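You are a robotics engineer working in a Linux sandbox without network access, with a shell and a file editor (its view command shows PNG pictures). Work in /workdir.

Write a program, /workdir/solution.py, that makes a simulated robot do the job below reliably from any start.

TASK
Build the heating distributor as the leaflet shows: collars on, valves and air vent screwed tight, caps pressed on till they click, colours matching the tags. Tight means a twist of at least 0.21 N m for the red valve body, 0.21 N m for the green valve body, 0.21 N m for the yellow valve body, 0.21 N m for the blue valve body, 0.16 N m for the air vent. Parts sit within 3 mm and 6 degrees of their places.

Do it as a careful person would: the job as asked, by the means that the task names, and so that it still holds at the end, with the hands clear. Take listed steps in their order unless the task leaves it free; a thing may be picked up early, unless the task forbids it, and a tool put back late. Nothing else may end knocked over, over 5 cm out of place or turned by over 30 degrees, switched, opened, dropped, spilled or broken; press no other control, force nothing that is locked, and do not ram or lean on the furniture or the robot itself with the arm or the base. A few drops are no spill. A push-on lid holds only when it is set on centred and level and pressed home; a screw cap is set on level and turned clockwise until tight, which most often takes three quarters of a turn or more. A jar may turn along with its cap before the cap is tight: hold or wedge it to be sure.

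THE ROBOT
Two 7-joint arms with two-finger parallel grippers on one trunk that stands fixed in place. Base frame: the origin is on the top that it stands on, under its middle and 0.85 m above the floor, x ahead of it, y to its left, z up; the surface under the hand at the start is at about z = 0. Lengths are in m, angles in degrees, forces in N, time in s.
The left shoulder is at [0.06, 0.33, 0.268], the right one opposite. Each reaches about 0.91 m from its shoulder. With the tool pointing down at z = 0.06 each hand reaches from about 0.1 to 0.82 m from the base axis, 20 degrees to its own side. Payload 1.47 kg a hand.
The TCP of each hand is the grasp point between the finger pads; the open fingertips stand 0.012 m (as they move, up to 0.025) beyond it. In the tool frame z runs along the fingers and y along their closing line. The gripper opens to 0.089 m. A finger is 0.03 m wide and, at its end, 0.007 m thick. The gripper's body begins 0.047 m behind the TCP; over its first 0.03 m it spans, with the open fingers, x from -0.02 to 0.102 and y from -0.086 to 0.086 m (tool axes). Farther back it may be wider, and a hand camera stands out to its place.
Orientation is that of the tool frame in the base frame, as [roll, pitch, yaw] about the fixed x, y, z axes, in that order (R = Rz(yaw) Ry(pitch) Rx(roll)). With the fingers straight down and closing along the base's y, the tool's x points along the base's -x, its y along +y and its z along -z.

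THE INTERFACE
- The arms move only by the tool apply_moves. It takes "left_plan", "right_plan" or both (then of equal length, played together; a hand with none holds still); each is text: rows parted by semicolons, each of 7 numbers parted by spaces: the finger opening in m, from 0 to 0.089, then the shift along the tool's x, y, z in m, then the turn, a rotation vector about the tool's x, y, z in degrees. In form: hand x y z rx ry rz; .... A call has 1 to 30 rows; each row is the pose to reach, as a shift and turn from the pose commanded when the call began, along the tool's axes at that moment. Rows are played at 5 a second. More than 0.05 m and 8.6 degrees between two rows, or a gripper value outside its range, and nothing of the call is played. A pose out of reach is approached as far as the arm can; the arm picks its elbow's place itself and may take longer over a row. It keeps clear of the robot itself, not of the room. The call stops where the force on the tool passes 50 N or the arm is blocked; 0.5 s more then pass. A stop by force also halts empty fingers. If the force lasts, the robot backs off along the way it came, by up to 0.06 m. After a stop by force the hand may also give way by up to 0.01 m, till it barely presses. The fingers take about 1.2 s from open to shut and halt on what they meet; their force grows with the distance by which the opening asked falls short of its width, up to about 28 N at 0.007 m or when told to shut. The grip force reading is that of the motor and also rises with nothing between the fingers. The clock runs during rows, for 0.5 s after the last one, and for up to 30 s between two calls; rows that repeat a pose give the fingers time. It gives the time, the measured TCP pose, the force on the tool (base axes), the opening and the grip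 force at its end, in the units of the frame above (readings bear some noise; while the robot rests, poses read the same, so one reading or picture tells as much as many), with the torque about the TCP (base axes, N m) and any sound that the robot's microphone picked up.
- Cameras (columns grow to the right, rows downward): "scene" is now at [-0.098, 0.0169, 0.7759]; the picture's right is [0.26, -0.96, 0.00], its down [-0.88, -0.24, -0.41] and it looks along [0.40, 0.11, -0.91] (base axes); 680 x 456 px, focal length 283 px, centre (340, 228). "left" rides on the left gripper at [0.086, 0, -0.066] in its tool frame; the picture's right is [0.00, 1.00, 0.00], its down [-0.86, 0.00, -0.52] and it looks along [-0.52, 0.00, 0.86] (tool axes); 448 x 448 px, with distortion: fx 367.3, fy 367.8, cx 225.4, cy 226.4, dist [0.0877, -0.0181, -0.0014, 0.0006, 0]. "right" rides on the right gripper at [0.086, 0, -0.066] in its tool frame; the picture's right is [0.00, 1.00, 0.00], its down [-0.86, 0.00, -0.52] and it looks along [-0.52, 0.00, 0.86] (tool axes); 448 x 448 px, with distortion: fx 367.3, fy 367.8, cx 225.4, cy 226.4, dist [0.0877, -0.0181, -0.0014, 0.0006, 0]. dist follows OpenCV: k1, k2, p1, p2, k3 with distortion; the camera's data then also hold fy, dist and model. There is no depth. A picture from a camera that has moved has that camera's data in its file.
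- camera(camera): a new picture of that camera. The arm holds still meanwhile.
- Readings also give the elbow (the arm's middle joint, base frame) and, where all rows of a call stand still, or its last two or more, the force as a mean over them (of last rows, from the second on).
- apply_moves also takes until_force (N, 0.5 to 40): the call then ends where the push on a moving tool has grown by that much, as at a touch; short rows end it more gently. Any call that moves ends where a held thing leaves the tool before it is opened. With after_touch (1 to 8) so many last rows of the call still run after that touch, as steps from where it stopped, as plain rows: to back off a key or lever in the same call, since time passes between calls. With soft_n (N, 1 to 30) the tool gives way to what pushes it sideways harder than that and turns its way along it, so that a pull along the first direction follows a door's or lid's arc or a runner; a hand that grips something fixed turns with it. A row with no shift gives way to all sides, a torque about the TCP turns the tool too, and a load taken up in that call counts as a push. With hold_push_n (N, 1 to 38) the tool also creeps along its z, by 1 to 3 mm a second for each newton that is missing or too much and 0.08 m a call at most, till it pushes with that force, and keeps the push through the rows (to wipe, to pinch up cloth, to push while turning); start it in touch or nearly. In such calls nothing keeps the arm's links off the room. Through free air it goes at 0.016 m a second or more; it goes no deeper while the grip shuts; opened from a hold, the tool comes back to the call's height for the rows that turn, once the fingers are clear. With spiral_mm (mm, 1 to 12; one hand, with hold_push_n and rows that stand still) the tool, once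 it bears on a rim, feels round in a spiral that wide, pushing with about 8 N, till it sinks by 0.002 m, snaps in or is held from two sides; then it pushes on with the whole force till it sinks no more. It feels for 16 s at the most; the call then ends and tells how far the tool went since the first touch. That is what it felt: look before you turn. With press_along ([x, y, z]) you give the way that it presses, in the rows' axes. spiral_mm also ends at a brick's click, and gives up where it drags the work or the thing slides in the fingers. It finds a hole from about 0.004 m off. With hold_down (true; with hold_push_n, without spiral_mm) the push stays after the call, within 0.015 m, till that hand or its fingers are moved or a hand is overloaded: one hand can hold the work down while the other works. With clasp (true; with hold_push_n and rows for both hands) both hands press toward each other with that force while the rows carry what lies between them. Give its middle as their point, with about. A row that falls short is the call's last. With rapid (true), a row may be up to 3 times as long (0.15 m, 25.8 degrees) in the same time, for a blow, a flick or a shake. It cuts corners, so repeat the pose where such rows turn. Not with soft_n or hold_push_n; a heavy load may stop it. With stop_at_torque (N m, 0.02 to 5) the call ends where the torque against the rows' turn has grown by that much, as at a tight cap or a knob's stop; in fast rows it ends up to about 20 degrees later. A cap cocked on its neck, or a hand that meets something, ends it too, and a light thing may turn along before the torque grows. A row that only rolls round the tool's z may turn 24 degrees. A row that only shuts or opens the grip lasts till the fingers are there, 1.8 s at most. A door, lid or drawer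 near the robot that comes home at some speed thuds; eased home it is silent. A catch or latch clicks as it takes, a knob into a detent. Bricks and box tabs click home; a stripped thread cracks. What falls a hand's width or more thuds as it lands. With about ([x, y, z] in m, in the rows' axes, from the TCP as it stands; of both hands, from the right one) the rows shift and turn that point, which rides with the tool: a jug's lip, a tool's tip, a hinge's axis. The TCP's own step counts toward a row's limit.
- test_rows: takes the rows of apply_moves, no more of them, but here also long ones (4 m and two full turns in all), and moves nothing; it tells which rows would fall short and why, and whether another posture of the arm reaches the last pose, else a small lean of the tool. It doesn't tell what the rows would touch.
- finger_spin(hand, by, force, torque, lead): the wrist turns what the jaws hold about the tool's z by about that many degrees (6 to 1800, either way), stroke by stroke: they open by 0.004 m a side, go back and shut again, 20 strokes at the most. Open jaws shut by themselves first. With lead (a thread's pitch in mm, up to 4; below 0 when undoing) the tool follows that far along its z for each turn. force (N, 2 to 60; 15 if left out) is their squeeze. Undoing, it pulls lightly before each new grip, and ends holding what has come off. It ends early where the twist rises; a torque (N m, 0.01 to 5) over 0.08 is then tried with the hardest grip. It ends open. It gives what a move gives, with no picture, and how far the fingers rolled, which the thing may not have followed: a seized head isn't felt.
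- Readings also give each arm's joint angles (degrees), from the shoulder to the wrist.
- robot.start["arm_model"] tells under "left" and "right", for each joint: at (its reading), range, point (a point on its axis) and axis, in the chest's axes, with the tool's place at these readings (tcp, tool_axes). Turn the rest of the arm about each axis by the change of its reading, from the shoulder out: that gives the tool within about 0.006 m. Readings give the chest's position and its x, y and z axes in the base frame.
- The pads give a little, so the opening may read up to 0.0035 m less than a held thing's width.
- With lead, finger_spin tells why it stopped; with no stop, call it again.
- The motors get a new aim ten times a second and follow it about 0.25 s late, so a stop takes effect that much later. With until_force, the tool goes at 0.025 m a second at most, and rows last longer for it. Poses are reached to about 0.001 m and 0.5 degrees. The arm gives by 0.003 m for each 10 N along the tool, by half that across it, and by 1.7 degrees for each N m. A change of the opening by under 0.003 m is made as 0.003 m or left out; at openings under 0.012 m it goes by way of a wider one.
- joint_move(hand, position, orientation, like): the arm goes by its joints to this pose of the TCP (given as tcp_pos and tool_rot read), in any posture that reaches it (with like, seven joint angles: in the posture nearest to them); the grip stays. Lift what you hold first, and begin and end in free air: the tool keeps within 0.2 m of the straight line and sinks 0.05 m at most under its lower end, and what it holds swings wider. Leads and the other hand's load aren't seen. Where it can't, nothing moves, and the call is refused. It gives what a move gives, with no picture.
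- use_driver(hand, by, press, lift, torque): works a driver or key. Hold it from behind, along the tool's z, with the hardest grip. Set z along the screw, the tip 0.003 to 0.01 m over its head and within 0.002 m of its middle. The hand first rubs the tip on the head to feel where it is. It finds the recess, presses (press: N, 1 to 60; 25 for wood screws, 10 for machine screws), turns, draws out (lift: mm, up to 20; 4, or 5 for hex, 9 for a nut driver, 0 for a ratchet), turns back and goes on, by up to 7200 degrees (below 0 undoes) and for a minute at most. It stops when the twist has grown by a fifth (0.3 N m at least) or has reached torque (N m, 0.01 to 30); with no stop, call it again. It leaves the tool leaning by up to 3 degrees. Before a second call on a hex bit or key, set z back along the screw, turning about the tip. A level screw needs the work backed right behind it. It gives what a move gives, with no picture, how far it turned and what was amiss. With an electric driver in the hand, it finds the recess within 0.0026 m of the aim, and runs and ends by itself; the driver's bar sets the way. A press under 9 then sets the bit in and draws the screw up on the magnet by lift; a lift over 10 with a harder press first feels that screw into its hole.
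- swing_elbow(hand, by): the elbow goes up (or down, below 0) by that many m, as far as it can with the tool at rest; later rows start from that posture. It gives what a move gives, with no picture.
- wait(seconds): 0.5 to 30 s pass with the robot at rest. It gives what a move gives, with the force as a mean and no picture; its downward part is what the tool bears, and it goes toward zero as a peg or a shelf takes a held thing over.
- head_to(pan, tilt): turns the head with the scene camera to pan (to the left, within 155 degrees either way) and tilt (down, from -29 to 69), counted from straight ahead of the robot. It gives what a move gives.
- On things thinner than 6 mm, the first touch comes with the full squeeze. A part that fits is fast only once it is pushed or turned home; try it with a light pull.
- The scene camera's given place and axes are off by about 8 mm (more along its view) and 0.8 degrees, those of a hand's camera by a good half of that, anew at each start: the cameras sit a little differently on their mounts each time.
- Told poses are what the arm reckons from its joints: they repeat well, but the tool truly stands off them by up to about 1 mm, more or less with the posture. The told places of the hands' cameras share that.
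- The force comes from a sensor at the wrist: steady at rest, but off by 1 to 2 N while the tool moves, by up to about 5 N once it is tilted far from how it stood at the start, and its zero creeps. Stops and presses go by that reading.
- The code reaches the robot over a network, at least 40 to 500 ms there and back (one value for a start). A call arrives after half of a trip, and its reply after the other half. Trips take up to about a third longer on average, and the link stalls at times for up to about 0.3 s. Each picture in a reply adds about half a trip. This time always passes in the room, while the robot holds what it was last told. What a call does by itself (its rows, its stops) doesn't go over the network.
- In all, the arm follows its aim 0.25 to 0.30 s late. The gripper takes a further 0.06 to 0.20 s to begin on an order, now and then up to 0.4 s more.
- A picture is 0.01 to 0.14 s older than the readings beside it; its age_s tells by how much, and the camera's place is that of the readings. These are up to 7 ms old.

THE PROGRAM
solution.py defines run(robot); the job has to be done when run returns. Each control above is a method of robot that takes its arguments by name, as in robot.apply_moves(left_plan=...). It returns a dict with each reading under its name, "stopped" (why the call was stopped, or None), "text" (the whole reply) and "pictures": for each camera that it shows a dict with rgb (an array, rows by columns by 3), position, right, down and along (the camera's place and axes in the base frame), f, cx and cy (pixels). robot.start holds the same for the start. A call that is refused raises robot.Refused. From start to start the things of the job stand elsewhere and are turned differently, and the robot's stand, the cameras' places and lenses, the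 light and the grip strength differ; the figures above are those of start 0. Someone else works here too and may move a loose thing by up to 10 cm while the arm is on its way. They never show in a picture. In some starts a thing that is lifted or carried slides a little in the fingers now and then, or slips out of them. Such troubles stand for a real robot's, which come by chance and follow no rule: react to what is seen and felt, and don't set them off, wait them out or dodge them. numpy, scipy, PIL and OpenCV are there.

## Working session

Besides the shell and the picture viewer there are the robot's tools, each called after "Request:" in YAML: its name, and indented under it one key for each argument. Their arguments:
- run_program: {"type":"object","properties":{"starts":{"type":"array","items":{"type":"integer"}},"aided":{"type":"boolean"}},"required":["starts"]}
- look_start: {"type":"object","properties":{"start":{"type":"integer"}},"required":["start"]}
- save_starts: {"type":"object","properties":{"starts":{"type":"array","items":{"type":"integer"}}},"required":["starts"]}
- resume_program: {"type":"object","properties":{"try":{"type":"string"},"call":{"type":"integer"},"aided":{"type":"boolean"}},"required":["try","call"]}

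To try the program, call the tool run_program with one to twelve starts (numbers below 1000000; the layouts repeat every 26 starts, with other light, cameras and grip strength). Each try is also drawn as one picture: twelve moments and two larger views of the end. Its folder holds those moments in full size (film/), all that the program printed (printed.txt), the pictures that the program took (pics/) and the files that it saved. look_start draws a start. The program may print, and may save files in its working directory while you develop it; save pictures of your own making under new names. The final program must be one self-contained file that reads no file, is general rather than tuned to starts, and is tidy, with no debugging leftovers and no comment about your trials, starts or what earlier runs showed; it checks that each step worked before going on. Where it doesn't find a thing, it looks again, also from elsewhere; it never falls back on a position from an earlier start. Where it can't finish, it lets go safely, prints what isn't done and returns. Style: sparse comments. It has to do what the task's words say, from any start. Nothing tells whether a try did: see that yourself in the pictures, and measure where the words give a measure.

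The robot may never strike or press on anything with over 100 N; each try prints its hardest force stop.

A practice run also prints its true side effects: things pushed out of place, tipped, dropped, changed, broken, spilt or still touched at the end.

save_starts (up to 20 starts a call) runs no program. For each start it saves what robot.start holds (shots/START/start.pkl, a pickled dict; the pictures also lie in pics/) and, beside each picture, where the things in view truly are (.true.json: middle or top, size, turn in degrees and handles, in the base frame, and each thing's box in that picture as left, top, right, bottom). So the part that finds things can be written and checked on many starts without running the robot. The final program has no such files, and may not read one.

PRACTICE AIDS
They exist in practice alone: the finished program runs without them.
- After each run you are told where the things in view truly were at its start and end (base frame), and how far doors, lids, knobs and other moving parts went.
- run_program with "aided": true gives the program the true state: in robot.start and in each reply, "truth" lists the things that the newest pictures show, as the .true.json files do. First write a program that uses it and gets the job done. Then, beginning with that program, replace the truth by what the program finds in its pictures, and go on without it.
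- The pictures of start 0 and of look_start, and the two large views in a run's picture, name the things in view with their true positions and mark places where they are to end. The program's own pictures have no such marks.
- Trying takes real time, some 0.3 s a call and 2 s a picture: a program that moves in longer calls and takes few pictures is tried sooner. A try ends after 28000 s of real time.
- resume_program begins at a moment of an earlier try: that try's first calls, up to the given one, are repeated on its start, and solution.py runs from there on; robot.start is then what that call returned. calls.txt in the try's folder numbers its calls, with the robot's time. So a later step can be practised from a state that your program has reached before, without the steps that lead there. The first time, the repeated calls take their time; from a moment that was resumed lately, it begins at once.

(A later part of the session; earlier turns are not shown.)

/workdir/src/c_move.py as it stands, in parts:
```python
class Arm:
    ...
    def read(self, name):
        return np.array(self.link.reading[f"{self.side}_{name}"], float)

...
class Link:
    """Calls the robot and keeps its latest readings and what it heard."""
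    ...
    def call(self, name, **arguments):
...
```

```bash
cd /workdir; python - <<'EOF'
t=open('runs/012_start2/log.txt').read().split('## ')[1:]
print(t[0])
for i,c in enumerate(t):
    if 'stop' in c.lower() : 
        print('=====',i+1)
        if i: print('PREV',t[i-1].split('\n')[0]); print('\n'.join(l for l in t[i-1].split('\n') if 'joint angles' in l))
        print('\n'.join(l for l in c.split('\n') if not l.startswith(('chest','head'))))
EOF
```

```text
joint_move {'hand': 'left', 'position': [0.2, 0.58, 0.38], 'like': [6.421, -52.641, -35.734, 121.301, -28.536, 103.65, -154.478], 'orientation': [-180.0, 0.0, -130.0]}
clock: 1.6
left_tcp_pos: [0.3668, 0.4496, 0.4196]
left_tool_rot: [177.0, 6.2, -143.7]
left_contact_force: [0.2, 0.0, -1.3]
left_ft_torque: [-0.04, -0.02, -0.01]
left_opening: 0.0888
left_grasp_force: 0.1
left_joint angles: [19.1, -34.1, -23.1, 113.8, -18.8, 94.4, -146.4]
left_elbow: [-0.051, 0.3899, 0.538]
right_tcp_pos: [0.068, -0.7305, 0.3572]
right_tool_rot: [-180.0, 0.0, 180.0]
right_contact_force: [-0.2, 0.2, 0.4]
right_ft_torque: [-0.01, -0.01, 0.0]
right_opening: 0.0888
right_grasp_force: 0.0
right_joint angles: [-79.4, -15.0, -8.1, 111.2, -2.1, 83.7, 93.1]
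right_elbow: [0.0479, -0.3061, 0.5648]
the left wrist leant on something, up to 78 N
chest position: [-0.0, 0.0, 0.2681]
chest axes: [[1.0, 0.0005, 0.0], [-0.0005, 1.0, -0.0002], [0.0, 0.0002, 1.0]]
head pan, tilt: [-13.0, 61.6]
stops so far: 1, the hardest at 117 N
stopped (left hand): the force on the tool passed its limit at 117 N (the readings are from after the stop); the commanded pose is now the measured one

===== 1
joint_move {'hand': 'left', 'position': [0.2, 0.58, 0.38], 'like': [6.421, -52.641, -35.734, 121.301, -28.536, 103.65, -154.478], 'orientation': [-180.0, 0.0, -130.0]}
clock: 1.6
left_tcp_pos: [0.3668, 0.4496, 0.4196]
left_tool_rot: [177.0, 6.2, -143.7]
left_contact_force: [0.2, 0.0, -1.3]
left_ft_torque: [-0.04, -0.02, -0.01]
left_opening: 0.0888
left_grasp_force: 0.1
left_joint angles: [19.1, -34.1, -23.1, 113.8, -18.8, 94.4, -146.4]
left_elbow: [-0.051, 0.3899, 0.538]
right_tcp_pos: [0.068, -0.7305, 0.3572]
right_tool_rot: [-180.0, 0.0, 180.0]
right_contact_force: [-0.2, 0.2, 0.4]
right_ft_torque: [-0.01, -0.01, 0.0]
right_opening: 0.0888
right_grasp_force: 0.0
right_joint angles: [-79.4, -15.0, -8.1, 111.2, -2.1, 83.7, 93.1]
right_elbow: [0.0479, -0.3061, 0.5648]
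the left wrist leant on something, up to 78 N
stops so far: 1, the hardest at 117 N
stopped (left hand): the force on the tool passed its limit at 117 N (the readings are from after the stop); the commanded pose is now the measured one

===== 2
PREV joint_move {'hand': 'left', 'position': [0.2, 0.58, 0.38], 'like': [6.421, -52.641, -35.734, 121.301, -28.536, 103.65, -154.478], 'orientation': [-180.0, 0.0, -130.0]}
left_joint angles: [19.1, -34.1, -23.1, 113.8, -18.8, 94.4, -146.4]
right_joint angles: [-79.4, -15.0, -8.1, 111.2, -2.1, 83.7, 93.1]
joint_move {'hand': 'right', 'position': [0.343, -0.499, 0.341], 'like': [-32.552, -17.131, -1.731, 114.224, 4.41, 96.632, -33.782], 'orientation': [-168.179, 8.604, 0.51]}
clock: 2.3
left_tcp_pos: [0.3949, 0.4124, 0.4195]
left_tool_rot: [177.0, 6.5, -146.5]
left_contact_force: [0.1, 0.0, -0.1]
left_ft_torque: [-0.01, 0.0, 0.0]
left_opening: 0.0888
left_grasp_force: 0.1
left_joint angles: [21.6, -29.9, -21.1, 111.8, -16.6, 92.7, -144.9]
left_elbow: [-0.0291, 0.386, 0.5459]
right_tcp_pos: [0.0666, -0.7311, 0.3572]
right_tool_rot: [179.9, 0.0, 179.8]
right_contact_force: [0.1, -0.1, 0.3]
right_ft_torque: [0.01, 0.02, -0.01]
right_opening: 0.0888
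right_grasp_force: 0.1
right_joint angles: [-79.4, -14.8, -8.2, 111.0, -2.1, 83.8, 93.1]
right_elbow: [0.0481, -0.307, 0.5649]
the left forearm leant on something, up to 24 N
stops so far: 2, the hardest at 117 N
stopped (left hand): the force on the tool passed its limit at 61 N (the readings are from after the stop); the commanded pose is now the measured one

===== 3
PREV joint_move {'hand': 'right', 'position': [0.343, -0.499, 0.341], 'like': [-32.552, -17.131, -1.731, 114.224, 4.41, 96.632, -33.782], 'orientation': [-168.179, 8.604, 0.51]}
left_joint angles: [21.6, -29.9, -21.1, 111.8, -16.6, 92.7, -144.9]
right_joint angles: [-79.4, -14.8, -8.2, 111.0, -2.1, 83.8, 93.1]
joint_move {'hand': 'right', 'position': [0.222, -0.625, 0.347], 'like': [-29.592, -18.062, -22.675, 112.553, -10.926, 97.723, 129.326], 'orientation': [172.026, -11.632, -179.144]}
clock: 4.1
left_tcp_pos: [0.3956, 0.4127, 0.4202]
left_tool_rot: [177.3, 6.8, -146.4]
left_contact_force: [-0.1, -0.1, 0.0]
left_ft_torque: [0.01, -0.02, -0.01]
left_opening: 0.0888
left_grasp_force: 0.1
left_joint angles: [21.6, -30.1, -21.1, 112.0, -16.6, 92.4, -144.8]
left_elbow: [-0.03, 0.386, 0.546]
right_tcp_pos: [0.2226, -0.6247, 0.3469]
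right_tool_rot: [172.2, -11.7, -179.4]
right_contact_force: [0.2, -0.3, -0.5]
right_ft_torque: [0.05, 0.05, -0.01]
right_opening: 0.0888
right_grasp_force: 0.0
right_joint angles: [-30.7, -17.9, -21.6, 112.5, -10.7, 97.6, 129.4]
right_elbow: [0.0131, -0.3239, 0.562]
the left forearm leant on something, up to 6 N
stops so far: 2, the hardest at 117 N

===== 4
PREV joint_move {'hand': 'right', 'position': [0.222, -0.625, 0.347], 'like': [-29.592, -18.062, -22.675, 112.553, -10.926, 97.723, 129.326], 'orientation': [172.026, -11.632, -179.144]}
left_joint angles: [21.6, -30.1, -21.1, 112.0, -16.6, 92.4, -144.8]
right_joint angles: [-30.7, -17.9, -21.6, 112.5, -10.7, 97.6, 129.4]
joint_move {'hand': 'right', 'position': [0.288, -0.5, 0.34], 'like': [20.231, -21.258, -37.131, 114.09, -19.744, 111.637, 165.584], 'orientation': [180.0, -29.15, 180.0]}
clock: 5.8
left_tcp_pos: [0.3956, 0.4126, 0.4202]
left_tool_rot: [177.3, 6.8, -146.5]
left_contact_force: [0.0, -0.3, 0.1]
left_ft_torque: [0.04, -0.02, -0.01]
left_opening: 0.0888
left_grasp_force: 0.0
left_joint angles: [21.6, -30.1, -21.1, 112.0, -16.6, 92.4, -144.8]
left_elbow: [-0.03, 0.386, 0.546]
right_tcp_pos: [0.2877, -0.5, 0.3401]
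right_tool_rot: [179.9, -29.4, -179.9]
right_contact_force: [0.5, -0.2, -1.5]
right_ft_torque: [0.03, 0.17, -0.02]
right_opening: 0.0888
right_grasp_force: 0.0
right_joint angles: [18.1, -20.4, -35.6, 114.0, -19.2, 111.4, 164.6]
right_elbow: [0.01, -0.378, 0.5579]
stops so far: 2, the hardest at 117 N

===== 6
PREV camera {'camera': 'right'}

joint_move {'hand': 'right', 'position': [0.244, -0.54, 0.372], 'like': [18.903, -40.558, -36.819, 117.016, -27.128, 110.967, 9.823], 'orientation': [173.503, 13.191, -25.177]}
clock: 9.8
left_tcp_pos: [0.3956, 0.4126, 0.4202]
left_tool_rot: [177.3, 6.8, -146.5]
left_contact_force: [-0.2, 0.0, 0.1]
left_ft_torque: [0.0, -0.03, -0.01]
left_opening: 0.0888
left_grasp_force: 0.0
left_joint angles: [21.6, -30.1, -21.1, 112.0, -16.6, 92.4, -144.8]
left_elbow: [-0.03, 0.386, 0.546]
right_tcp_pos: [0.2444, -0.5395, 0.3722]
right_tool_rot: [173.6, 13.3, -25.1]
right_contact_force: [0.1, -0.1, -0.5]
right_ft_torque: [0.02, 0.04, -0.01]
right_opening: 0.0888
right_grasp_force: 0.1
right_joint angles: [16.2, -39.2, -35.6, 117.1, -26.1, 110.1, 8.1]
right_elbow: [-0.0772, -0.4021, 0.5221]
stops so far: 2, the hardest at 117 N

===== 7
PREV joint_move {'hand': 'right', 'position': [0.244, -0.54, 0.372], 'like': [18.903, -40.558, -36.819, 117.016, -27.128, 110.967, 9.823], 'orientation': [173.503, 13.191, -25.177]}
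left_joint angles: [21.6, -30.1, -21.1, 112.0, -16.6, 92.4, -144.8]
right_joint angles: [16.2, -39.2, -35.6, 117.1, -26.1, 110.1, 8.1]
joint_move {'hand': 'right', 'position': [0.2, -0.58, 0.38], 'like': [19.73, -60.701, -38.051, 120.027, -35.014, 110.468, -144.999], 'orientation': [180.0, 0.0, 130.0]}
clock: 13.6
left_tcp_pos: [0.3956, 0.4126, 0.4202]
left_tool_rot: [177.3, 6.8, -146.5]
left_contact_force: [-0.1, 0.0, 0.1]
left_ft_torque: [0.0, -0.01, -0.01]
left_opening: 0.0888
left_grasp_force: 0.0
left_joint angles: [21.6, -30.1, -21.1, 112.0, -16.6, 92.4, -144.8]
left_elbow: [-0.03, 0.386, 0.546]
right_tcp_pos: [0.2003, -0.5798, 0.38]
right_tool_rot: [180.0, 0.1, 130.1]
right_contact_force: [0.2, -0.2, -0.1]
right_ft_torque: [0.04, 0.04, 0.0]
right_opening: 0.0888
right_grasp_force: 0.1
right_joint angles: [20.0, -60.8, -38.1, 120.0, -35.1, 110.5, -144.9]
right_elbow: [-0.1499, -0.441, 0.4469]
stops so far: 2, the hardest at 117 N

===== 8
PREV joint_move {'hand': 'right', 'position': [0.2, -0.58, 0.38], 'like': [19.73, -60.701, -38.051, 120.027, -35.014, 110.468, -144.999], 'orientation': [180.0, 0.0, 130.0]}
left_joint angles: [21.6, -30.1, -21.1, 112.0, -16.6, 92.4, -144.8]
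right_joint angles: [20.0, -60.8, -38.1, 120.0, -35.1, 110.5, -144.9]
joint_move {'hand': 'left', 'position': [0.379, 0.566, 0.371], 'like': [8.637, -10.525, -33.641, 101.977, -16.331, 96.297, -8.167], 'orientation': [-170.791, 10.772, 17.227]}
clock: 17.1
left_tcp_pos: [0.3792, 0.566, 0.3709]
left_tool_rot: [-170.9, 10.9, 17.2]
left_contact_force: [-0.2, 0.0, 0.0]
left_ft_torque: [0.0, -0.03, -0.01]
left_opening: 0.0888
left_grasp_force: 0.0
left_joint angles: [3.3, -9.7, -29.2, 101.7, -15.3, 96.3, -9.2]
left_elbow: [0.0571, 0.3561, 0.5649]
right_tcp_pos: [0.2004, -0.5799, 0.38]
right_tool_rot: [180.0, 0.1, 130.0]
right_contact_force: [0.3, -0.1, 0.1]
right_ft_torque: [0.01, 0.06, 0.0]
right_opening: 0.0888
right_grasp_force: 0.1
right_joint angles: [20.0, -60.8, -38.1, 120.0, -35.1, 110.5, -144.8]
right_elbow: [-0.1499, -0.441, 0.4469]
stops so far: 2, the hardest at 117 N

===== 9
PREV joint_move {'hand': 'left', 'position': [0.379, 0.566, 0.371], 'like': [8.637, -10.525, -33.641, 101.977, -16.331, 96.297, -8.167], 'orientation': [-170.791, 10.772, 17.227]}
left_joint angles: [3.3, -9.7, -29.2, 101.7, -15.3, 96.3, -9.2]
right_joint angles: [20.0, -60.8, -38.1, 120.0, -35.1, 110.5, -144.8]
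joint_move {'hand': 'left', 'position': [0.288, 0.7, 0.34], 'like': [-4.314, 9.117, -46.154, 91.949, -16.015, 100.242, 128.535], 'orientation': [180.0, -29.15, 180.0]}
clock: 20.5
left_tcp_pos: [0.2872, 0.6997, 0.3406]
left_tool_rot: [-180.0, -28.9, -179.9]
left_contact_force: [-0.2, 0.0, -0.5]
left_ft_torque: [0.0, 0.01, -0.02]
left_opening: 0.0888
left_grasp_force: 0.1
left_joint angles: [-4.4, 8.9, -46.1, 92.0, -16.0, 100.2, 128.7]
left_elbow: [0.138, 0.3741, 0.552]
right_tcp_pos: [0.2004, -0.5799, 0.38]
right_tool_rot: [180.0, 0.1, 130.0]
right_contact_force: [0.2, -0.1, 0.0]
right_ft_torque: [0.02, 0.04, 0.01]
right_opening: 0.0888
right_grasp_force: 0.1
right_joint angles: [20.0, -60.8, -38.1, 120.0, -35.1, 110.5, -144.8]
right_elbow: [-0.1499, -0.441, 0.4469]
stops so far: 2, the hardest at 117 N

===== 11
PREV camera {'camera': 'left'}

joint_move {'hand': 'left', 'position': [0.316, 0.549, 0.339], 'like': [-22.993, -8.005, -10.968, 105.879, -8.297, 105.373, 143.347], 'orientation': [-171.118, -22.747, 175.644]}
clock: 22.9
left_tcp_pos: [0.3158, 0.549, 0.3394]
left_tool_rot: [-171.3, -22.7, 175.7]
left_contact_force: [0.0, 0.2, -0.5]
left_ft_torque: [-0.04, 0.03, 0.01]
left_opening: 0.0888
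left_grasp_force: 0.1
left_joint angles: [-23.4, -8.0, -10.5, 105.9, -8.4, 105.2, 143.4]
left_elbow: [0.0658, 0.3431, 0.5649]
right_tcp_pos: [0.2004, -0.5799, 0.38]
right_tool_rot: [180.0, 0.1, 130.0]
right_contact_force: [0.2, -0.1, 0.0]
right_ft_torque: [0.02, 0.03, 0.0]
right_opening: 0.0888
right_grasp_force: 0.1
right_joint angles: [20.0, -60.8, -38.1, 120.0, -35.1, 110.5, -144.8]
right_elbow: [-0.1499, -0.441, 0.4469]
stops so far: 2, the hardest at 117 N

===== 12
PREV joint_move {'hand': 'left', 'position': [0.316, 0.549, 0.339], 'like': [-22.993, -8.005, -10.968, 105.879, -8.297, 105.373, 143.347], 'orientation': [-171.118, -22.747, 175.644]}
left_joint angles: [-23.4, -8.0, -10.5, 105.9, -8.4, 105.2, 143.4]
right_joint angles: [20.0, -60.8, -38.1, 120.0, -35.1, 110.5, -144.8]
joint_move {'hand': 'left', 'position': [0.288, 0.4, 0.34], 'like': [-41.612, -24.858, 24.139, 119.702, -0.61, 110.545, 158.026], 'orientation': [180.0, -29.15, 180.0]}
clock: 24.4
left_tcp_pos: [0.2872, 0.4002, 0.3396]
left_tool_rot: [179.8, -29.0, -179.9]
left_contact_force: [-0.1, 0.2, -0.2]
left_ft_torque: [-0.03, 0.01, 0.01]
left_opening: 0.0888
left_grasp_force: 0.0
left_joint angles: [-41.2, -25.0, 23.8, 119.9, -0.8, 110.4, 158.2]
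left_elbow: [0.014, 0.2612, 0.554]
right_tcp_pos: [0.2002, -0.5801, 0.38]
right_tool_rot: [180.0, 0.1, 130.0]
right_contact_force: [0.2, -0.1, 0.0]
right_ft_torque: [0.02, 0.04, 0.01]
right_opening: 0.0888
right_grasp_force: 0.1
right_joint angles: [19.9, -60.8, -38.1, 120.0, -35.1, 110.5, -144.8]
right_elbow: [-0.1512, -0.4409, 0.4469]
stops so far: 2, the hardest at 117 N

===== 14
PREV camera {'camera': 'left'}

joint_move {'hand': 'left', 'position': [0.326, 0.255, 0.335], 'like': [-29.967, -20.363, 34.073, 114.615, 10.948, 109.682, 1.181], 'orientation': [-178.967, 27.053, 0.537]}
clock: 28.3
left_tcp_pos: [0.3264, 0.2564, 0.3345]
left_tool_rot: [-178.8, 27.3, 0.6]
left_contact_force: [-0.4, 0.2, -0.3]
left_ft_torque: [-0.03, -0.02, 0.01]
left_opening: 0.0888
left_grasp_force: 0.1
left_joint angles: [-28.7, -19.8, 33.1, 114.5, 10.5, 109.7, 1.6]
left_elbow: [0.0231, 0.277, 0.5591]
right_tcp_pos: [0.2003, -0.5799, 0.38]
right_tool_rot: [180.0, 0.1, 130.0]
right_contact_force: [0.1, -0.1, -0.1]
right_ft_torque: [0.03, 0.02, 0.01]
right_opening: 0.0888
right_grasp_force: 0.0
right_joint angles: [19.9, -60.8, -38.1, 120.0, -35.1, 110.5, -144.8]
right_elbow: [-0.1512, -0.4409, 0.4469]
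stops so far: 2, the hardest at 117 N

===== 15
PREV joint_move {'hand': 'left', 'position': [0.326, 0.255, 0.335], 'like': [-29.967, -20.363, 34.073, 114.615, 10.948, 109.682, 1.181], 'orientation': [-178.967, 27.053, 0.537]}
left_joint angles: [-28.7, -19.8, 33.1, 114.5, 10.5, 109.7, 1.6]
right_joint angles: [19.9, -60.8, -38.1, 120.0, -35.1, 110.5, -144.8]
joint_move {'hand': 'left', 'position': [0.288, 0.1, 0.34], 'like': [-18.76, -15.705, 44.344, 109.269, 22.616, 109.048, -155.83], 'orientation': [180.0, -29.15, 180.0]}
clock: 32.1
left_tcp_pos: [0.2877, 0.1009, 0.3404]
left_tool_rot: [179.9, -29.2, -179.9]
left_contact_force: [-0.2, 0.2, -0.4]
left_ft_torque: [-0.03, 0.01, 0.0]
left_opening: 0.0888
left_grasp_force: 0.1
left_joint angles: [-17.8, -15.3, 43.6, 109.2, 22.3, 109.1, -155.5]
left_elbow: [0.0318, 0.2829, 0.5611]
right_tcp_pos: [0.2003, -0.5799, 0.38]
right_tool_rot: [180.0, 0.1, 130.0]
right_contact_force: [0.1, -0.1, 0.0]
right_ft_torque: [0.02, 0.02, 0.0]
right_opening: 0.0888
right_grasp_force: 0.0
right_joint angles: [19.9, -60.8, -38.1, 120.0, -35.1, 110.5, -144.8]
right_elbow: [-0.1499, -0.4409, 0.447]
stops so far: 2, the hardest at 117 N

===== 17
PREV camera {'camera': 'left'}

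joint_move {'hand': 'left', 'position': [0.336, 0.014, 0.28], 'like': [8.523, 6.396, 44.352, 100.894, -6.187, 93.455, -13.396], 'orientation': [176.996, 18.72, -67.987]}
clock: 35.9
left_tcp_pos: [0.3363, 0.0146, 0.2801]
left_tool_rot: [176.9, 18.8, -68.1]
left_contact_force: [-0.3, 0.2, 0.2]
left_ft_torque: [-0.03, -0.06, -0.03]
left_opening: 0.0888
left_grasp_force: 0.0
left_joint angles: [9.0, 6.4, 43.8, 100.9, -6.1, 93.5, -13.6]
left_elbow: [0.1241, 0.283, 0.5551]
right_tcp_pos: [0.2004, -0.5799, 0.38]
right_tool_rot: [180.0, 0.1, 130.0]
right_contact_force: [0.1, -0.2, 0.1]
right_ft_torque: [0.04, 0.02, 0.0]
right_opening: 0.0888
right_grasp_force: 0.1
right_joint angles: [19.9, -60.8, -38.1, 120.0, -35.1, 110.5, -144.8]
right_elbow: [-0.1499, -0.4409, 0.447]
stops so far: 2, the hardest at 117 N
< truncated lines 335-481 >
...tcp_pos: [0.306, -0.1636, 0.3807]
left_tool_rot: [-179.9, -21.2, -144.5]
left_contact_force: [0.1, 0.0, -0.3]
left_ft_torque: [-0.01, 0.03, -0.01]
left_opening: 0.0888
left_grasp_force: 0.0
left_joint angles: [31.8, 16.0, 28.1, 76.7, 13.7, 87.4, -86.0]
left_elbow: [0.1529, 0.2428, 0.5372]
right_tcp_pos: [0.2004, -0.5799, 0.38]
right_tool_rot: [180.0, 0.1, 130.0]
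right_contact_force: [-0.1, -0.2, -0.1]
right_ft_torque: [0.04, -0.01, 0.01]
right_opening: 0.0888
right_grasp_force: 0.0
right_joint angles: [19.9, -60.8, -38.1, 120.0, -35.1, 110.5, -144.8]
right_elbow: [-0.151, -0.4412, 0.447]
stops so far: 2, the hardest at 117 N

===== 30
PREV joint_move {'hand': 'left', 'position': [0.306, -0.163, 0.38], 'like': [31.932, 15.946, 28.141, 76.768, 13.401, 87.48, -85.958], 'orientation': [-179.992, -20.902, -144.596]}
left_joint angles: [31.8, 16.0, 28.1, 76.7, 13.7, 87.4, -86.0]
right_joint angles: [19.9, -60.8, -38.1, 120.0, -35.1, 110.5, -144.8]
joint_move {'hand': 'left', 'position': [0.437, 0.267, 0.448], 'like': [17.474, -17.44, -3.299, 99.174, -6.736, 94.856, -121.363], 'orientation': [179.952, 6.624, -134.894]}
clock: 55.4
left_tcp_pos: [0.4368, 0.2696, 0.4488]
left_tool_rot: [-179.6, 6.6, -134.8]
left_contact_force: [-0.1, 0.1, 0.1]
left_ft_torque: [0.0, -0.03, -0.01]
left_opening: 0.0888
left_grasp_force: 0.1
left_joint angles: [16.6, -17.7, -3.0, 99.5, -6.4, 94.5, -121.8]
left_elbow: [0.023, 0.3439, 0.563]
right_tcp_pos: [0.2006, -0.5796, 0.38]
right_tool_rot: [180.0, 0.0, 130.0]
right_contact_force: [-0.1, -0.3, 0.1]
right_ft_torque: [0.05, -0.01, 0.01]
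right_opening: 0.0888
right_grasp_force: 0.1
right_joint angles: [20.0, -60.8, -38.1, 120.0, -35.1, 110.5, -144.8]
right_elbow: [-0.15, -0.4411, 0.4471]
stops so far: 2, the hardest at 117 N

===== 31
PREV joint_move {'hand': 'left', 'position': [0.437, 0.267, 0.448], 'like': [17.474, -17.44, -3.299, 99.174, -6.736, 94.856, -121.363], 'orientation': [179.952, 6.624, -134.894]}
left_joint angles: [16.6, -17.7, -3.0, 99.5, -6.4, 94.5, -121.8]
right_joint angles: [20.0, -60.8, -38.1, 120.0, -35.1, 110.5, -144.8]
joint_move {'hand': 'left', 'position': [0.2, 0.58, 0.38], 'like': [3.016, -50.826, -34.738, 121.579, -26.873, 102.232, -156.769], 'orientation': [-180.0, 0.0, -130.0]}
clock: 56.6
left_tcp_pos: [0.4048, 0.3481, 0.4452]
left_tool_rot: [176.6, 7.5, -135.2]
left_contact_force: [-0.1, -0.2, 0.2]
left_ft_torque: [0.02, -0.01, -0.01]
left_opening: 0.0888
left_grasp_force: 0.1
left_joint angles: [14.0, -24.0, -7.7, 104.8, -11.2, 96.9, -129.7]
left_elbow: [-0.008, 0.354, 0.557]
right_tcp_pos: [0.2004, -0.5797, 0.3797]
right_tool_rot: [180.0, 0.1, 130.0]
right_contact_force: [-0.1, -0.2, -0.1]
right_ft_torque: [0.03, -0.01, 0.0]
right_opening: 0.0888
right_grasp_force: 0.0
right_joint angles: [19.9, -60.9, -38.0, 120.1, -35.1, 110.5, -144.8]
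right_elbow: [-0.151, -0.4409, 0.447]
the left forearm leant on something, up to 87 N
hardest press of base, trunk or arm so far: 46 N
stops so far: 3, the hardest at 117 N
stopped (left hand): the arm was blocked; the commanded pose is now the measured one

===== 32
PREV joint_move {'hand': 'left', 'position': [0.2, 0.58, 0.38], 'like': [3.016, -50.826, -34.738, 121.579, -26.873, 102.232, -156.769], 'orientation': [-180.0, 0.0, -130.0]}
left_joint angles: [14.0, -24.0, -7.7, 104.8, -11.2, 96.9, -129.7]
right_joint angles: [19.9, -60.9, -38.0, 120.1, -35.1, 110.5, -144.8]
joint_move {'hand': 'right', 'position': [0.355, -0.383, 0.309], 'like': [65.981, -45.635, -52.036, 121.213, -26.771, 103.898, -150.836], 'orientation': [179.698, -15.08, 175.421]}
clock: 58.2
left_tcp_pos: [0.4051, 0.3483, 0.4452]
left_tool_rot: [176.5, 7.5, -135.3]
left_contact_force: [0.0, 0.1, 0.3]
left_ft_torque: [-0.02, 0.0, 0.0]
left_opening: 0.0888
left_grasp_force: 0.1
left_joint angles: [14.0, -23.9, -7.8, 104.8, -11.2, 96.9, -129.8]
left_elbow: [-0.008, 0.354, 0.557]
right_tcp_pos: [0.3557, -0.3832, 0.3093]
right_tool_rot: [179.6, -15.2, 175.3]
right_contact_force: [0.1, -0.7, -0.8]
right_ft_torque: [0.09, 0.03, -0.02]
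right_opening: 0.0888
right_grasp_force: 0.0
right_joint angles: [65.0, -44.5, -52.0, 121.1, -26.0, 103.4, -151.8]
right_elbow: [0.02, -0.5129, 0.5001]
the left forearm leant on something, up to 19 N
hardest press of base, trunk or arm so far: 46 N
stops so far: 3, the hardest at 117 N

===== 33
PREV joint_move {'hand': 'right', 'position': [0.355, -0.383, 0.309], 'like': [65.981, -45.635, -52.036, 121.213, -26.771, 103.898, -150.836], 'orientation': [179.698, -15.08, 175.421]}
left_joint angles: [14.0, -23.9, -7.8, 104.8, -11.2, 96.9, -129.8]
right_joint angles: [65.0, -44.5, -52.0, 121.1, -26.0, 103.4, -151.8]
joint_move {'hand': 'right', 'position': [0.313, -0.158, 0.246], 'like': [112.063, -30.371, -66.072, 122.326, -18.441, 97.295, -156.873], 'orientation': [180.0, -26.15, -145.712]}
clock: 60.1
left_tcp_pos: [0.4053, 0.3482, 0.4453]
left_tool_rot: [176.5, 7.5, -135.3]
left_contact_force: [0.1, 0.1, 0.3]
left_ft_torque: [-0.02, 0.01, 0.0]
left_opening: 0.0888
left_grasp_force: 0.0
left_joint angles: [14.0, -23.9, -7.8, 104.8, -11.2, 96.9, -129.8]
left_elbow: [-0.0071, 0.3542, 0.5569]
right_tcp_pos: [0.313, -0.1575, 0.2455]
right_tool_rot: [-180.0, -26.3, -145.8]
right_contact_force: [0.1, -0.4, -0.7]
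right_ft_torque: [0.03, 0.05, -0.03]
right_opening: 0.0888
right_grasp_force: 0.0
right_joint angles: [110.9, -28.9, -65.7, 122.3, -17.5, 96.9, -158.0]
right_elbow: [0.1491, -0.4279, 0.5351]
the left forearm leant on something, up to 22 N
hardest press of base, trunk or arm so far: 46 N
stops so far: 3, the hardest at 117 N

===== 35
PREV camera {'camera': 'right'}

joint_move {'hand': 'right', 'position': [0.301, -0.17, 0.215], 'like': [106.78, -37.795, -56.508, 134.419, -30.03, 91.656, -4.156], 'orientation': [-175.983, 19.567, 72.441]}
clock: 63.9
left_tcp_pos: [0.4056, 0.348, 0.4452]
left_tool_rot: [176.5, 7.5, -135.2]
left_contact_force: [-0.1, 0.0, 0.4]
left_ft_torque: [0.0, -0.01, -0.01]
left_opening: 0.0888
left_grasp_force: 0.1
left_joint angles: [14.0, -23.8, -7.8, 104.7, -11.2, 96.9, -129.8]
left_elbow: [-0.0071, 0.3542, 0.5569]
right_tcp_pos: [0.3012, -0.1697, 0.2155]
right_tool_rot: [-175.9, 19.8, 72.6]
right_contact_force: [0.0, -0.6, -0.1]
right_ft_torque: [0.08, 0.0, -0.01]
right_opening: 0.0888
right_grasp_force: 0.1
right_joint angles: [102.6, -34.1, -54.0, 134.5, -27.4, 89.9, -7.4]
right_elbow: [0.1321, -0.4559, 0.5279]
the left forearm leant on something, up to 21 N
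hardest press of base, trunk or arm so far: 46 N
stops so far: 3, the hardest at 117 N

===== 36
PREV joint_move {'hand': 'right', 'position': [0.301, -0.17, 0.215], 'like': [106.78, -37.795, -56.508, 134.419, -30.03, 91.656, -4.156], 'orientation': [-175.983, 19.567, 72.441]}
left_joint angles: [14.0, -23.8, -7.8, 104.7, -11.2, 96.9, -129.8]
right_joint angles: [102.6, -34.1, -54.0, 134.5, -27.4, 89.9, -7.4]
joint_move {'hand': 'right', 'position': [0.295, -0.17, 0.198], 'like': [102.602, -46.699, -47.368, 146.5, -42.607, 86.406, 149.675], 'orientation': [180.0, -16.15, -70.712]}
clock: 67.7
left_tcp_pos: [0.4056, 0.348, 0.4452]
left_tool_rot: [176.5, 7.5, -135.2]
left_contact_force: [-0.1, 0.0, 0.4]
left_ft_torque: [0.0, -0.02, -0.01]
left_opening: 0.0888
left_grasp_force: 0.1
left_joint angles: [14.0, -23.8, -7.8, 104.7, -11.2, 96.9, -129.8]
left_elbow: [-0.0071, 0.3542, 0.5569]
right_tcp_pos: [0.2952, -0.1701, 0.198]
right_tool_rot: [-179.8, -16.3, -70.9]
right_contact_force: [-0.3, -0.4, 0.3]
right_ft_torque: [0.07, -0.05, 0.03]
right_opening: 0.0888
right_grasp_force: 0.1
right_joint angles: [96.6, -42.5, -43.3, 147.1, -39.4, 82.7, 146.4]
right_elbow: [0.115, -0.4941, 0.5101]
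the left forearm leant on something, up to 16 N
hardest press of base, trunk or arm so far: 46 N
stops so far: 3, the hardest at 117 N

===== 38
PREV camera {'camera': 'right'}

joint_move {'hand': 'right', 'position': [0.29, -0.188, 0.149], 'like': [67.935, -43.957, -37.084, 161.175, -28.625, 59.021, 160.469], 'orientation': [-180.0, 0.85, -105.712]}
clock: 69.2
left_tcp_pos: [0.4056, 0.348, 0.4452]
left_tool_rot: [176.5, 7.5, -135.2]
left_contact_force: [-0.2, 0.0, 0.4]
left_ft_torque: [-0.02, -0.03, -0.01]
left_opening: 0.0888
left_grasp_force: 0.1
left_joint angles: [14.0, -23.8, -7.8, 104.7, -11.2, 96.9, -129.8]
left_elbow: [-0.0071, 0.3542, 0.5569]
right_tcp_pos: [0.2899, -0.188, 0.1491]
right_tool_rot: [-180.0, 0.8, -105.6]
right_contact_force: [-0.2, -0.2, 0.2]
right_ft_torque: [0.04, -0.03, 0.01]
right_opening: 0.0888
right_grasp_force: 0.2
right_joint angles: [68.4, -44.0, -37.4, 161.0, -28.9, 59.2, 160.6]
right_elbow: [0.0262, -0.5028, 0.508]
the left forearm leant on something, up to 16 N
hardest press of base, trunk or arm so far: 46 N
stops so far: 3, the hardest at 117 N

===== 40
PREV camera {'camera': 'right'}

joint_move {'hand': 'right', 'position': [0.286, -0.182, 0.15], 'like': [67.777, -42.192, -35.012, 160.622, -26.273, 59.02, 5.357], 'orientation': [-179.613, 0.149, 49.332]}
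clock: 73.1
left_tcp_pos: [0.4056, 0.348, 0.4452]
left_tool_rot: [176.5, 7.5, -135.2]
left_contact_force: [-0.1, -0.1, 0.4]
left_ft_torque: [0.01, -0.01, 0.0]
left_opening: 0.0888
left_grasp_force: 0.1
left_joint angles: [14.0, -23.8, -7.8, 104.7, -11.2, 96.9, -129.8]
left_elbow: [-0.0071, 0.3542, 0.5569]
right_tcp_pos: [0.2855, -0.1823, 0.1492]
right_tool_rot: [-179.6, 0.1, 49.5]
right_contact_force: [-0.2, -0.2, 0.0]
right_ft_torque: [0.03, -0.03, 0.01]
right_opening: 0.0888
right_grasp_force: 0.1
right_joint angles: [65.4, -41.2, -32.8, 160.8, -24.3, 58.2, 3.5]
right_elbow: [0.0191, -0.4871, 0.5181]
the left forearm leant on something, up to 15 N
hardest press of base, trunk or arm so far: 46 N
stops so far: 3, the hardest at 117 N

===== 41
PREV joint_move {'hand': 'right', 'position': [0.286, -0.182, 0.15], 'like': [67.777, -42.192, -35.012, 160.622, -26.273, 59.02, 5.357], 'orientation': [-179.613, 0.149, 49.332]}
left_joint angles: [14.0, -23.8, -7.8, 104.7, -11.2, 96.9, -129.8]
right_joint angles: [65.4, -41.2, -32.8, 160.8, -24.3, 58.2, 3.5]
joint_move {'hand': 'right', 'position': [0.281, -0.176, 0.149], 'like': [67.179, -40.341, -32.636, 160.186, -23.672, 58.833, -149.941], 'orientation': [-180.0, -1.15, -155.712]}
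clock: 76.9
left_tcp_pos: [0.4056, 0.3481, 0.4451]
left_tool_rot: [176.5, 7.5, -135.2]
left_contact_force: [-0.1, -0.1, 0.4]
left_ft_torque: [0.01, -0.01, -0.01]
left_opening: 0.0888
left_grasp_force: 0.1
left_joint angles: [14.0, -23.8, -7.8, 104.7, -11.2, 96.9, -129.8]
left_elbow: [-0.0071, 0.3542, 0.5569]
right_tcp_pos: [0.2807, -0.1764, 0.1497]
right_tool_rot: [-179.9, -1.0, -155.7]
right_contact_force: [-0.4, -0.4, 0.0]
right_ft_torque: [0.06, -0.06, 0.01]
right_opening: 0.0888
right_grasp_force: 0.0
right_joint angles: [66.8, -40.3, -32.3, 160.2, -23.6, 58.8, -150.0]
right_elbow: [0.0251, -0.484, 0.52]
the left forearm leant on something, up to 15 N
hardest press of base, trunk or arm so far: 46 N
stops so far: 3, the hardest at 117 N

===== 43
PREV camera {'camera': 'right'}

joint_move {'hand': 'right', 'position': [0.276, -0.161, 0.168], 'like': [63.058, -38.603, -26.14, 157.658, -15.083, 60.071, -104.25], 'orientation': [180.0, -3.15, 154.288]}
clock: 78.7
left_tcp_pos: [0.4056, 0.348, 0.4452]
left_tool_rot: [176.5, 7.5, -135.2]
left_contact_force: [0.0, 0.0, 0.4]
left_ft_torque: [0.0, -0.01, -0.01]
left_opening: 0.0888
left_grasp_force: 0.1
left_joint angles: [14.0, -23.8, -7.8, 104.7, -11.2, 96.9, -129.8]
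left_elbow: [-0.0071, 0.3542, 0.5569]
right_tcp_pos: [0.2761, -0.1611, 0.1674]
right_tool_rot: [180.0, -2.9, 154.3]
right_contact_force: [-0.2, -0.3, -0.2]
right_ft_torque: [0.04, -0.03, 0.0]
right_opening: 0.0888
right_grasp_force: 0.1
right_joint angles: [61.9, -38.3, -25.0, 157.8, -14.5, 59.8, -104.9]
right_elbow: [0.0121, -0.4679, 0.5269]
the left forearm leant on something, up to 15 N
hardest press of base, trunk or arm so far: 46 N
stops so far: 3, the hardest at 117 N

===== 45
PREV camera {'camera': 'right'}

joint_move {'hand': 'right', 'position': [0.3, -0.182, 0.198], 'like': [51.783, -42.338, -32.809, 155.741, -0.302, 60.979, -87.977], 'orientation': [180.0, -21.15, 114.288]}
clock: 79.9
left_tcp_pos: [0.4057, 0.348, 0.4452]
left_tool_rot: [176.5, 7.5, -135.2]
left_contact_force: [-0.1, -0.1, 0.4]
left_ft_torque: [0.01, -0.01, 0.0]
left_opening: 0.0888
left_grasp_force: 0.1
left_joint angles: [14.0, -23.8, -7.8, 104.7, -11.2, 96.9, -129.7]
left_elbow: [-0.0071, 0.3542, 0.5569]
right_tcp_pos: [0.301, -0.1818, 0.1984]
right_tool_rot: [179.8, -21.1, 114.2]
right_contact_force: [0.1, 0.0, -0.8]
right_ft_torque: [0.03, 0.03, 0.01]
right_opening: 0.0888
right_grasp_force: 0.1
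right_joint angles: [51.5, -42.3, -32.6, 155.7, -0.2, 60.9, -88.0]
right_elbow: [-0.0201, -0.4761, 0.5138]
the left forearm leant on something, up to 15 N
hardest press of base, trunk or arm so far: 46 N
stops so far: 3, the hardest at 117 N

===== 47
PREV camera {'camera': 'right'}

joint_move {'hand': 'right', 'position': [0.2, -0.58, 0.38], 'like': [11.405, -55.503, -36.881, 120.881, -30.964, 105.968, -150.995], 'orientation': [180.0, 0.0, 130.0]}
clock: 82.2
left_tcp_pos: [0.4057, 0.348, 0.4452]
left_tool_rot: [176.5, 7.5, -135.2]
left_contact_force: [0.0, 0.0, 0.3]
left_ft_torque: [0.0, -0.01, -0.01]
left_opening: 0.0888
left_grasp_force: 0.0
left_joint angles: [14.0, -23.8, -7.8, 104.7, -11.2, 96.9, -129.8]
left_elbow: [-0.0071, 0.3542, 0.5569]
right_tcp_pos: [0.1995, -0.58, 0.3799]
right_tool_rot: [179.8, 0.0, 130.1]
right_contact_force: [-0.3, -0.2, -0.1]
right_ft_torque: [0.04, -0.06, 0.0]
right_opening: 0.0888
right_grasp_force: 0.2
right_joint angles: [11.5, -55.7, -36.9, 120.8, -30.9, 106.0, -151.1]
right_elbow: [-0.1479, -0.404, 0.468]
the left forearm leant on something, up to 16 N
hardest press of base, trunk or arm so far: 46 N
stops so far: 3, the hardest at 117 N

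===== 48
PREV joint_move {'hand': 'right', 'position': [0.2, -0.58, 0.38], 'like': [11.405, -55.503, -36.881, 120.881, -30.964, 105.968, -150.995], 'orientation': [180.0, 0.0, 130.0]}
left_joint angles: [14.0, -23.8, -7.8, 104.7, -11.2, 96.9, -129.8]
right_joint angles: [11.5, -55.7, -36.9, 120.8, -30.9, 106.0, -151.1]
clock: 83.4
left_tcp_pos: [0.4057, 0.3481, 0.4451]
left_tool_rot: [176.5, 7.5, -135.2]
left_contact_force: [-0.1, 0.0, 0.2]
left_ft_torque: [0.01, -0.01, -0.01]
left_opening: 0.0888
left_grasp_force: 0.0
left_joint angles: [14.0, -23.8, -7.8, 104.7, -11.2, 96.9, -129.8]
left_elbow: [-0.0071, 0.3542, 0.5569]
right_tcp_pos: [0.1996, -0.5801, 0.3799]
right_tool_rot: [179.9, 0.0, 130.2]
right_contact_force: [-0.3, -0.2, 0.0]
right_ft_torque: [0.03, -0.05, 0.01]
right_opening: 0.0888
right_grasp_force: 0.0
right_joint angles: [11.5, -55.6, -36.9, 120.8, -31.0, 106.0, -151.2]
right_elbow: [-0.147, -0.404, 0.468]
the left forearm leant on something, up to 14 N
hardest press of base, trunk or arm so far: 46 N
stops so far: 3, the hardest at 117 N
```

```bash
cd /workdir; cat > dev/room.py <<'EOF'
import pickle
def run(robot):
    link=Link(robot); pics=[]
    for pan,tilt in ((70,10),(30,5),(-20,5),(-70,10),(130,20),(-130,20),(40,35),(40,-25)):
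        link.call('head_to',pan=pan,tilt=tilt); r=link.call('camera',camera='scene'); p=dict(r['pictures']['scene']); p.update(tag='scene',cam='scene',truth=r.get('truth')); pics.append(p)
    pickle.dump(pics,open('pics.pkl','wb'))
EOF
cat src/a_geom.py src/b_arm.py src/c_move.py dev/room.py > solution.py; cat dev/dump.py dev/mont.py
```

```text
import pickle,cv2,sys,glob,os
for f in glob.glob('/tmp/p[0-9]*.png'): os.remove(f)
P=pickle.load(open(sys.argv[1]+'/pics.pkl','rb'))
for i,p in enumerate(P): cv2.imwrite('/tmp/p%02d.png'%i,p['rgb'][...,::-1])
import sys,cv2,numpy as np
# mont.py out cols scale files...
out,cols,sc=sys.argv[1],int(sys.argv[2]),float(sys.argv[3])
ims=[]
for f in sys.argv[4:]:
    im=cv2.resize(cv2.imread(f),None,fx=sc,fy=sc,interpolation=cv2.INTER_CUBIC if sc>1 else cv2.INTER_AREA)
    cv2.putText(im,f.split('/')[-1][:-4],(3,12),0,0.45,(0,255,255),1)
    ims.append(im)
H=max(i.shape[0] for i in ims);W=max(i.shape[1] for i in ims)
rows=(len(ims)+cols-1)//cols
M=np.zeros((rows*H,cols*W,3),np.uint8)
for k,i in enumerate(ims): M[k//cols*H:k//cols*H+i.shape[0],k%cols*W:k%cols*W+i.shape[1]]=i
cv2.imwrite(out,M)
```

Request:
run_program:
  starts: [2]
  aided: true

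```text
start 2: the program ran to its end; ended at 20 s after 16 calls; force stops 0; side effects: none; picture: runs/013_start2/film.png
truly, at the start (base frame, m): distributor bar middle [0.295, -0.17, 0.044], turned -92.0 degrees; seal collar middle [0.222, 0.309, 0.009], turned 10.0 degrees; seal collar middle [0.243, 0.225, 0.009], turned -93.0 degrees; seal collar middle [0.337, 0.169, 0.009], turned 16.0 degrees; seal collar middle [0.204, 0.071, 0.009], turned 52.0 degrees; red valve body middle [0.334, 0.223, 0.018], turned 179.0 degrees; red valve cap middle [0.223, -0.371, 0.017], turned 21.0 degrees; green valve body middle [0.327, 0.288, 0.028], turned -93.0 degrees; green valve cap middle [0.334, -0.439, 0.017], turned 135.0 degrees; yellow valve body middle [0.341, 0.105, 0.018], turned 53.0 degrees; yellow valve cap middle [0.303, -0.565, 0.017], turned 143.0 degrees; blue valve body middle [0.26, 0.086, 0.018], turned 110.0 degrees; blue valve cap middle [0.231, -0.567, 0.017], turned 178.0 degrees; air vent middle [0.315, -0.5, 0.019], turned 107.0 degrees; noodle pot middle [0.58, -0.135, 0.151], turned -90.0 degrees; canister lever middle [0.429, -0.263, 0.062], turned to 0.0 degrees (shut 0.0, open 45.0)
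truly, at the end (base frame, m): distributor bar middle [0.295, -0.17, 0.044], turned -92.0 degrees; green valve cap middle [0.334, -0.439, 0.017], turned 135.0 degrees; yellow valve body middle [0.341, 0.105, 0.018], turned 53.0 degrees; yellow valve cap middle [0.303, -0.565, 0.017], turned 143.0 degrees; blue valve cap middle [0.231, -0.567, 0.017], turned 178.0 degrees; air vent middle [0.315, -0.5, 0.019], turned 107.0 degrees; noodle pot middle [0.58, -0.135, 0.151], turned -90.0 degrees; canister lever middle [0.429, -0.263, 0.062], turned to 0.0 degrees (shut 0.0, open 45.0); camping stove middle [0.58, -0.185, 0.054], turned -90.0 degrees; leaflet middle [0.265, -0.885, 0.133], turned -91.0 degrees; canister cover middle [0.598, -0.32, 0.083], turned to -0.0 degrees (shut 0.0, open 88.0); small grey tray middle [0.281, 0.19, 0.006], turned -93.0 degrees; rice paddle middle [0.435, 0.238, 0.005], turned -86.0 degrees; butane canister middle [0.595, -0.301, 0.047], turned -90.0 degrees; rice cooker middle [0.663, 0.215, 0.1], turned -90.0 degrees
truly, parts that move: canister lever turns from 0 (shut) to 45 (open) degrees: 0 at the start, 0 to 0 on the way, 0 at the end; canister cover turns from 0 (shut) to 88 (open) degrees: -0 at the start, -0 to -0 on the way, -0 at the end; rice cooker lid turns from 0 (shut) to 92 (open) degrees: -0 at the start, -0 to -0 on the way, -0 at the end; lid lock handle turns from 0 (shut) to 90 (open) degrees: 0 at the start, 0 to 0 on the way, 0 at the end
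```

```bash
cd /workdir; python dev/dump.py runs/013_start2; python dev/mont.py /tmp/m.png 2 0.9 /tmp/p0[0-7].png
```

```text
(no output)
```

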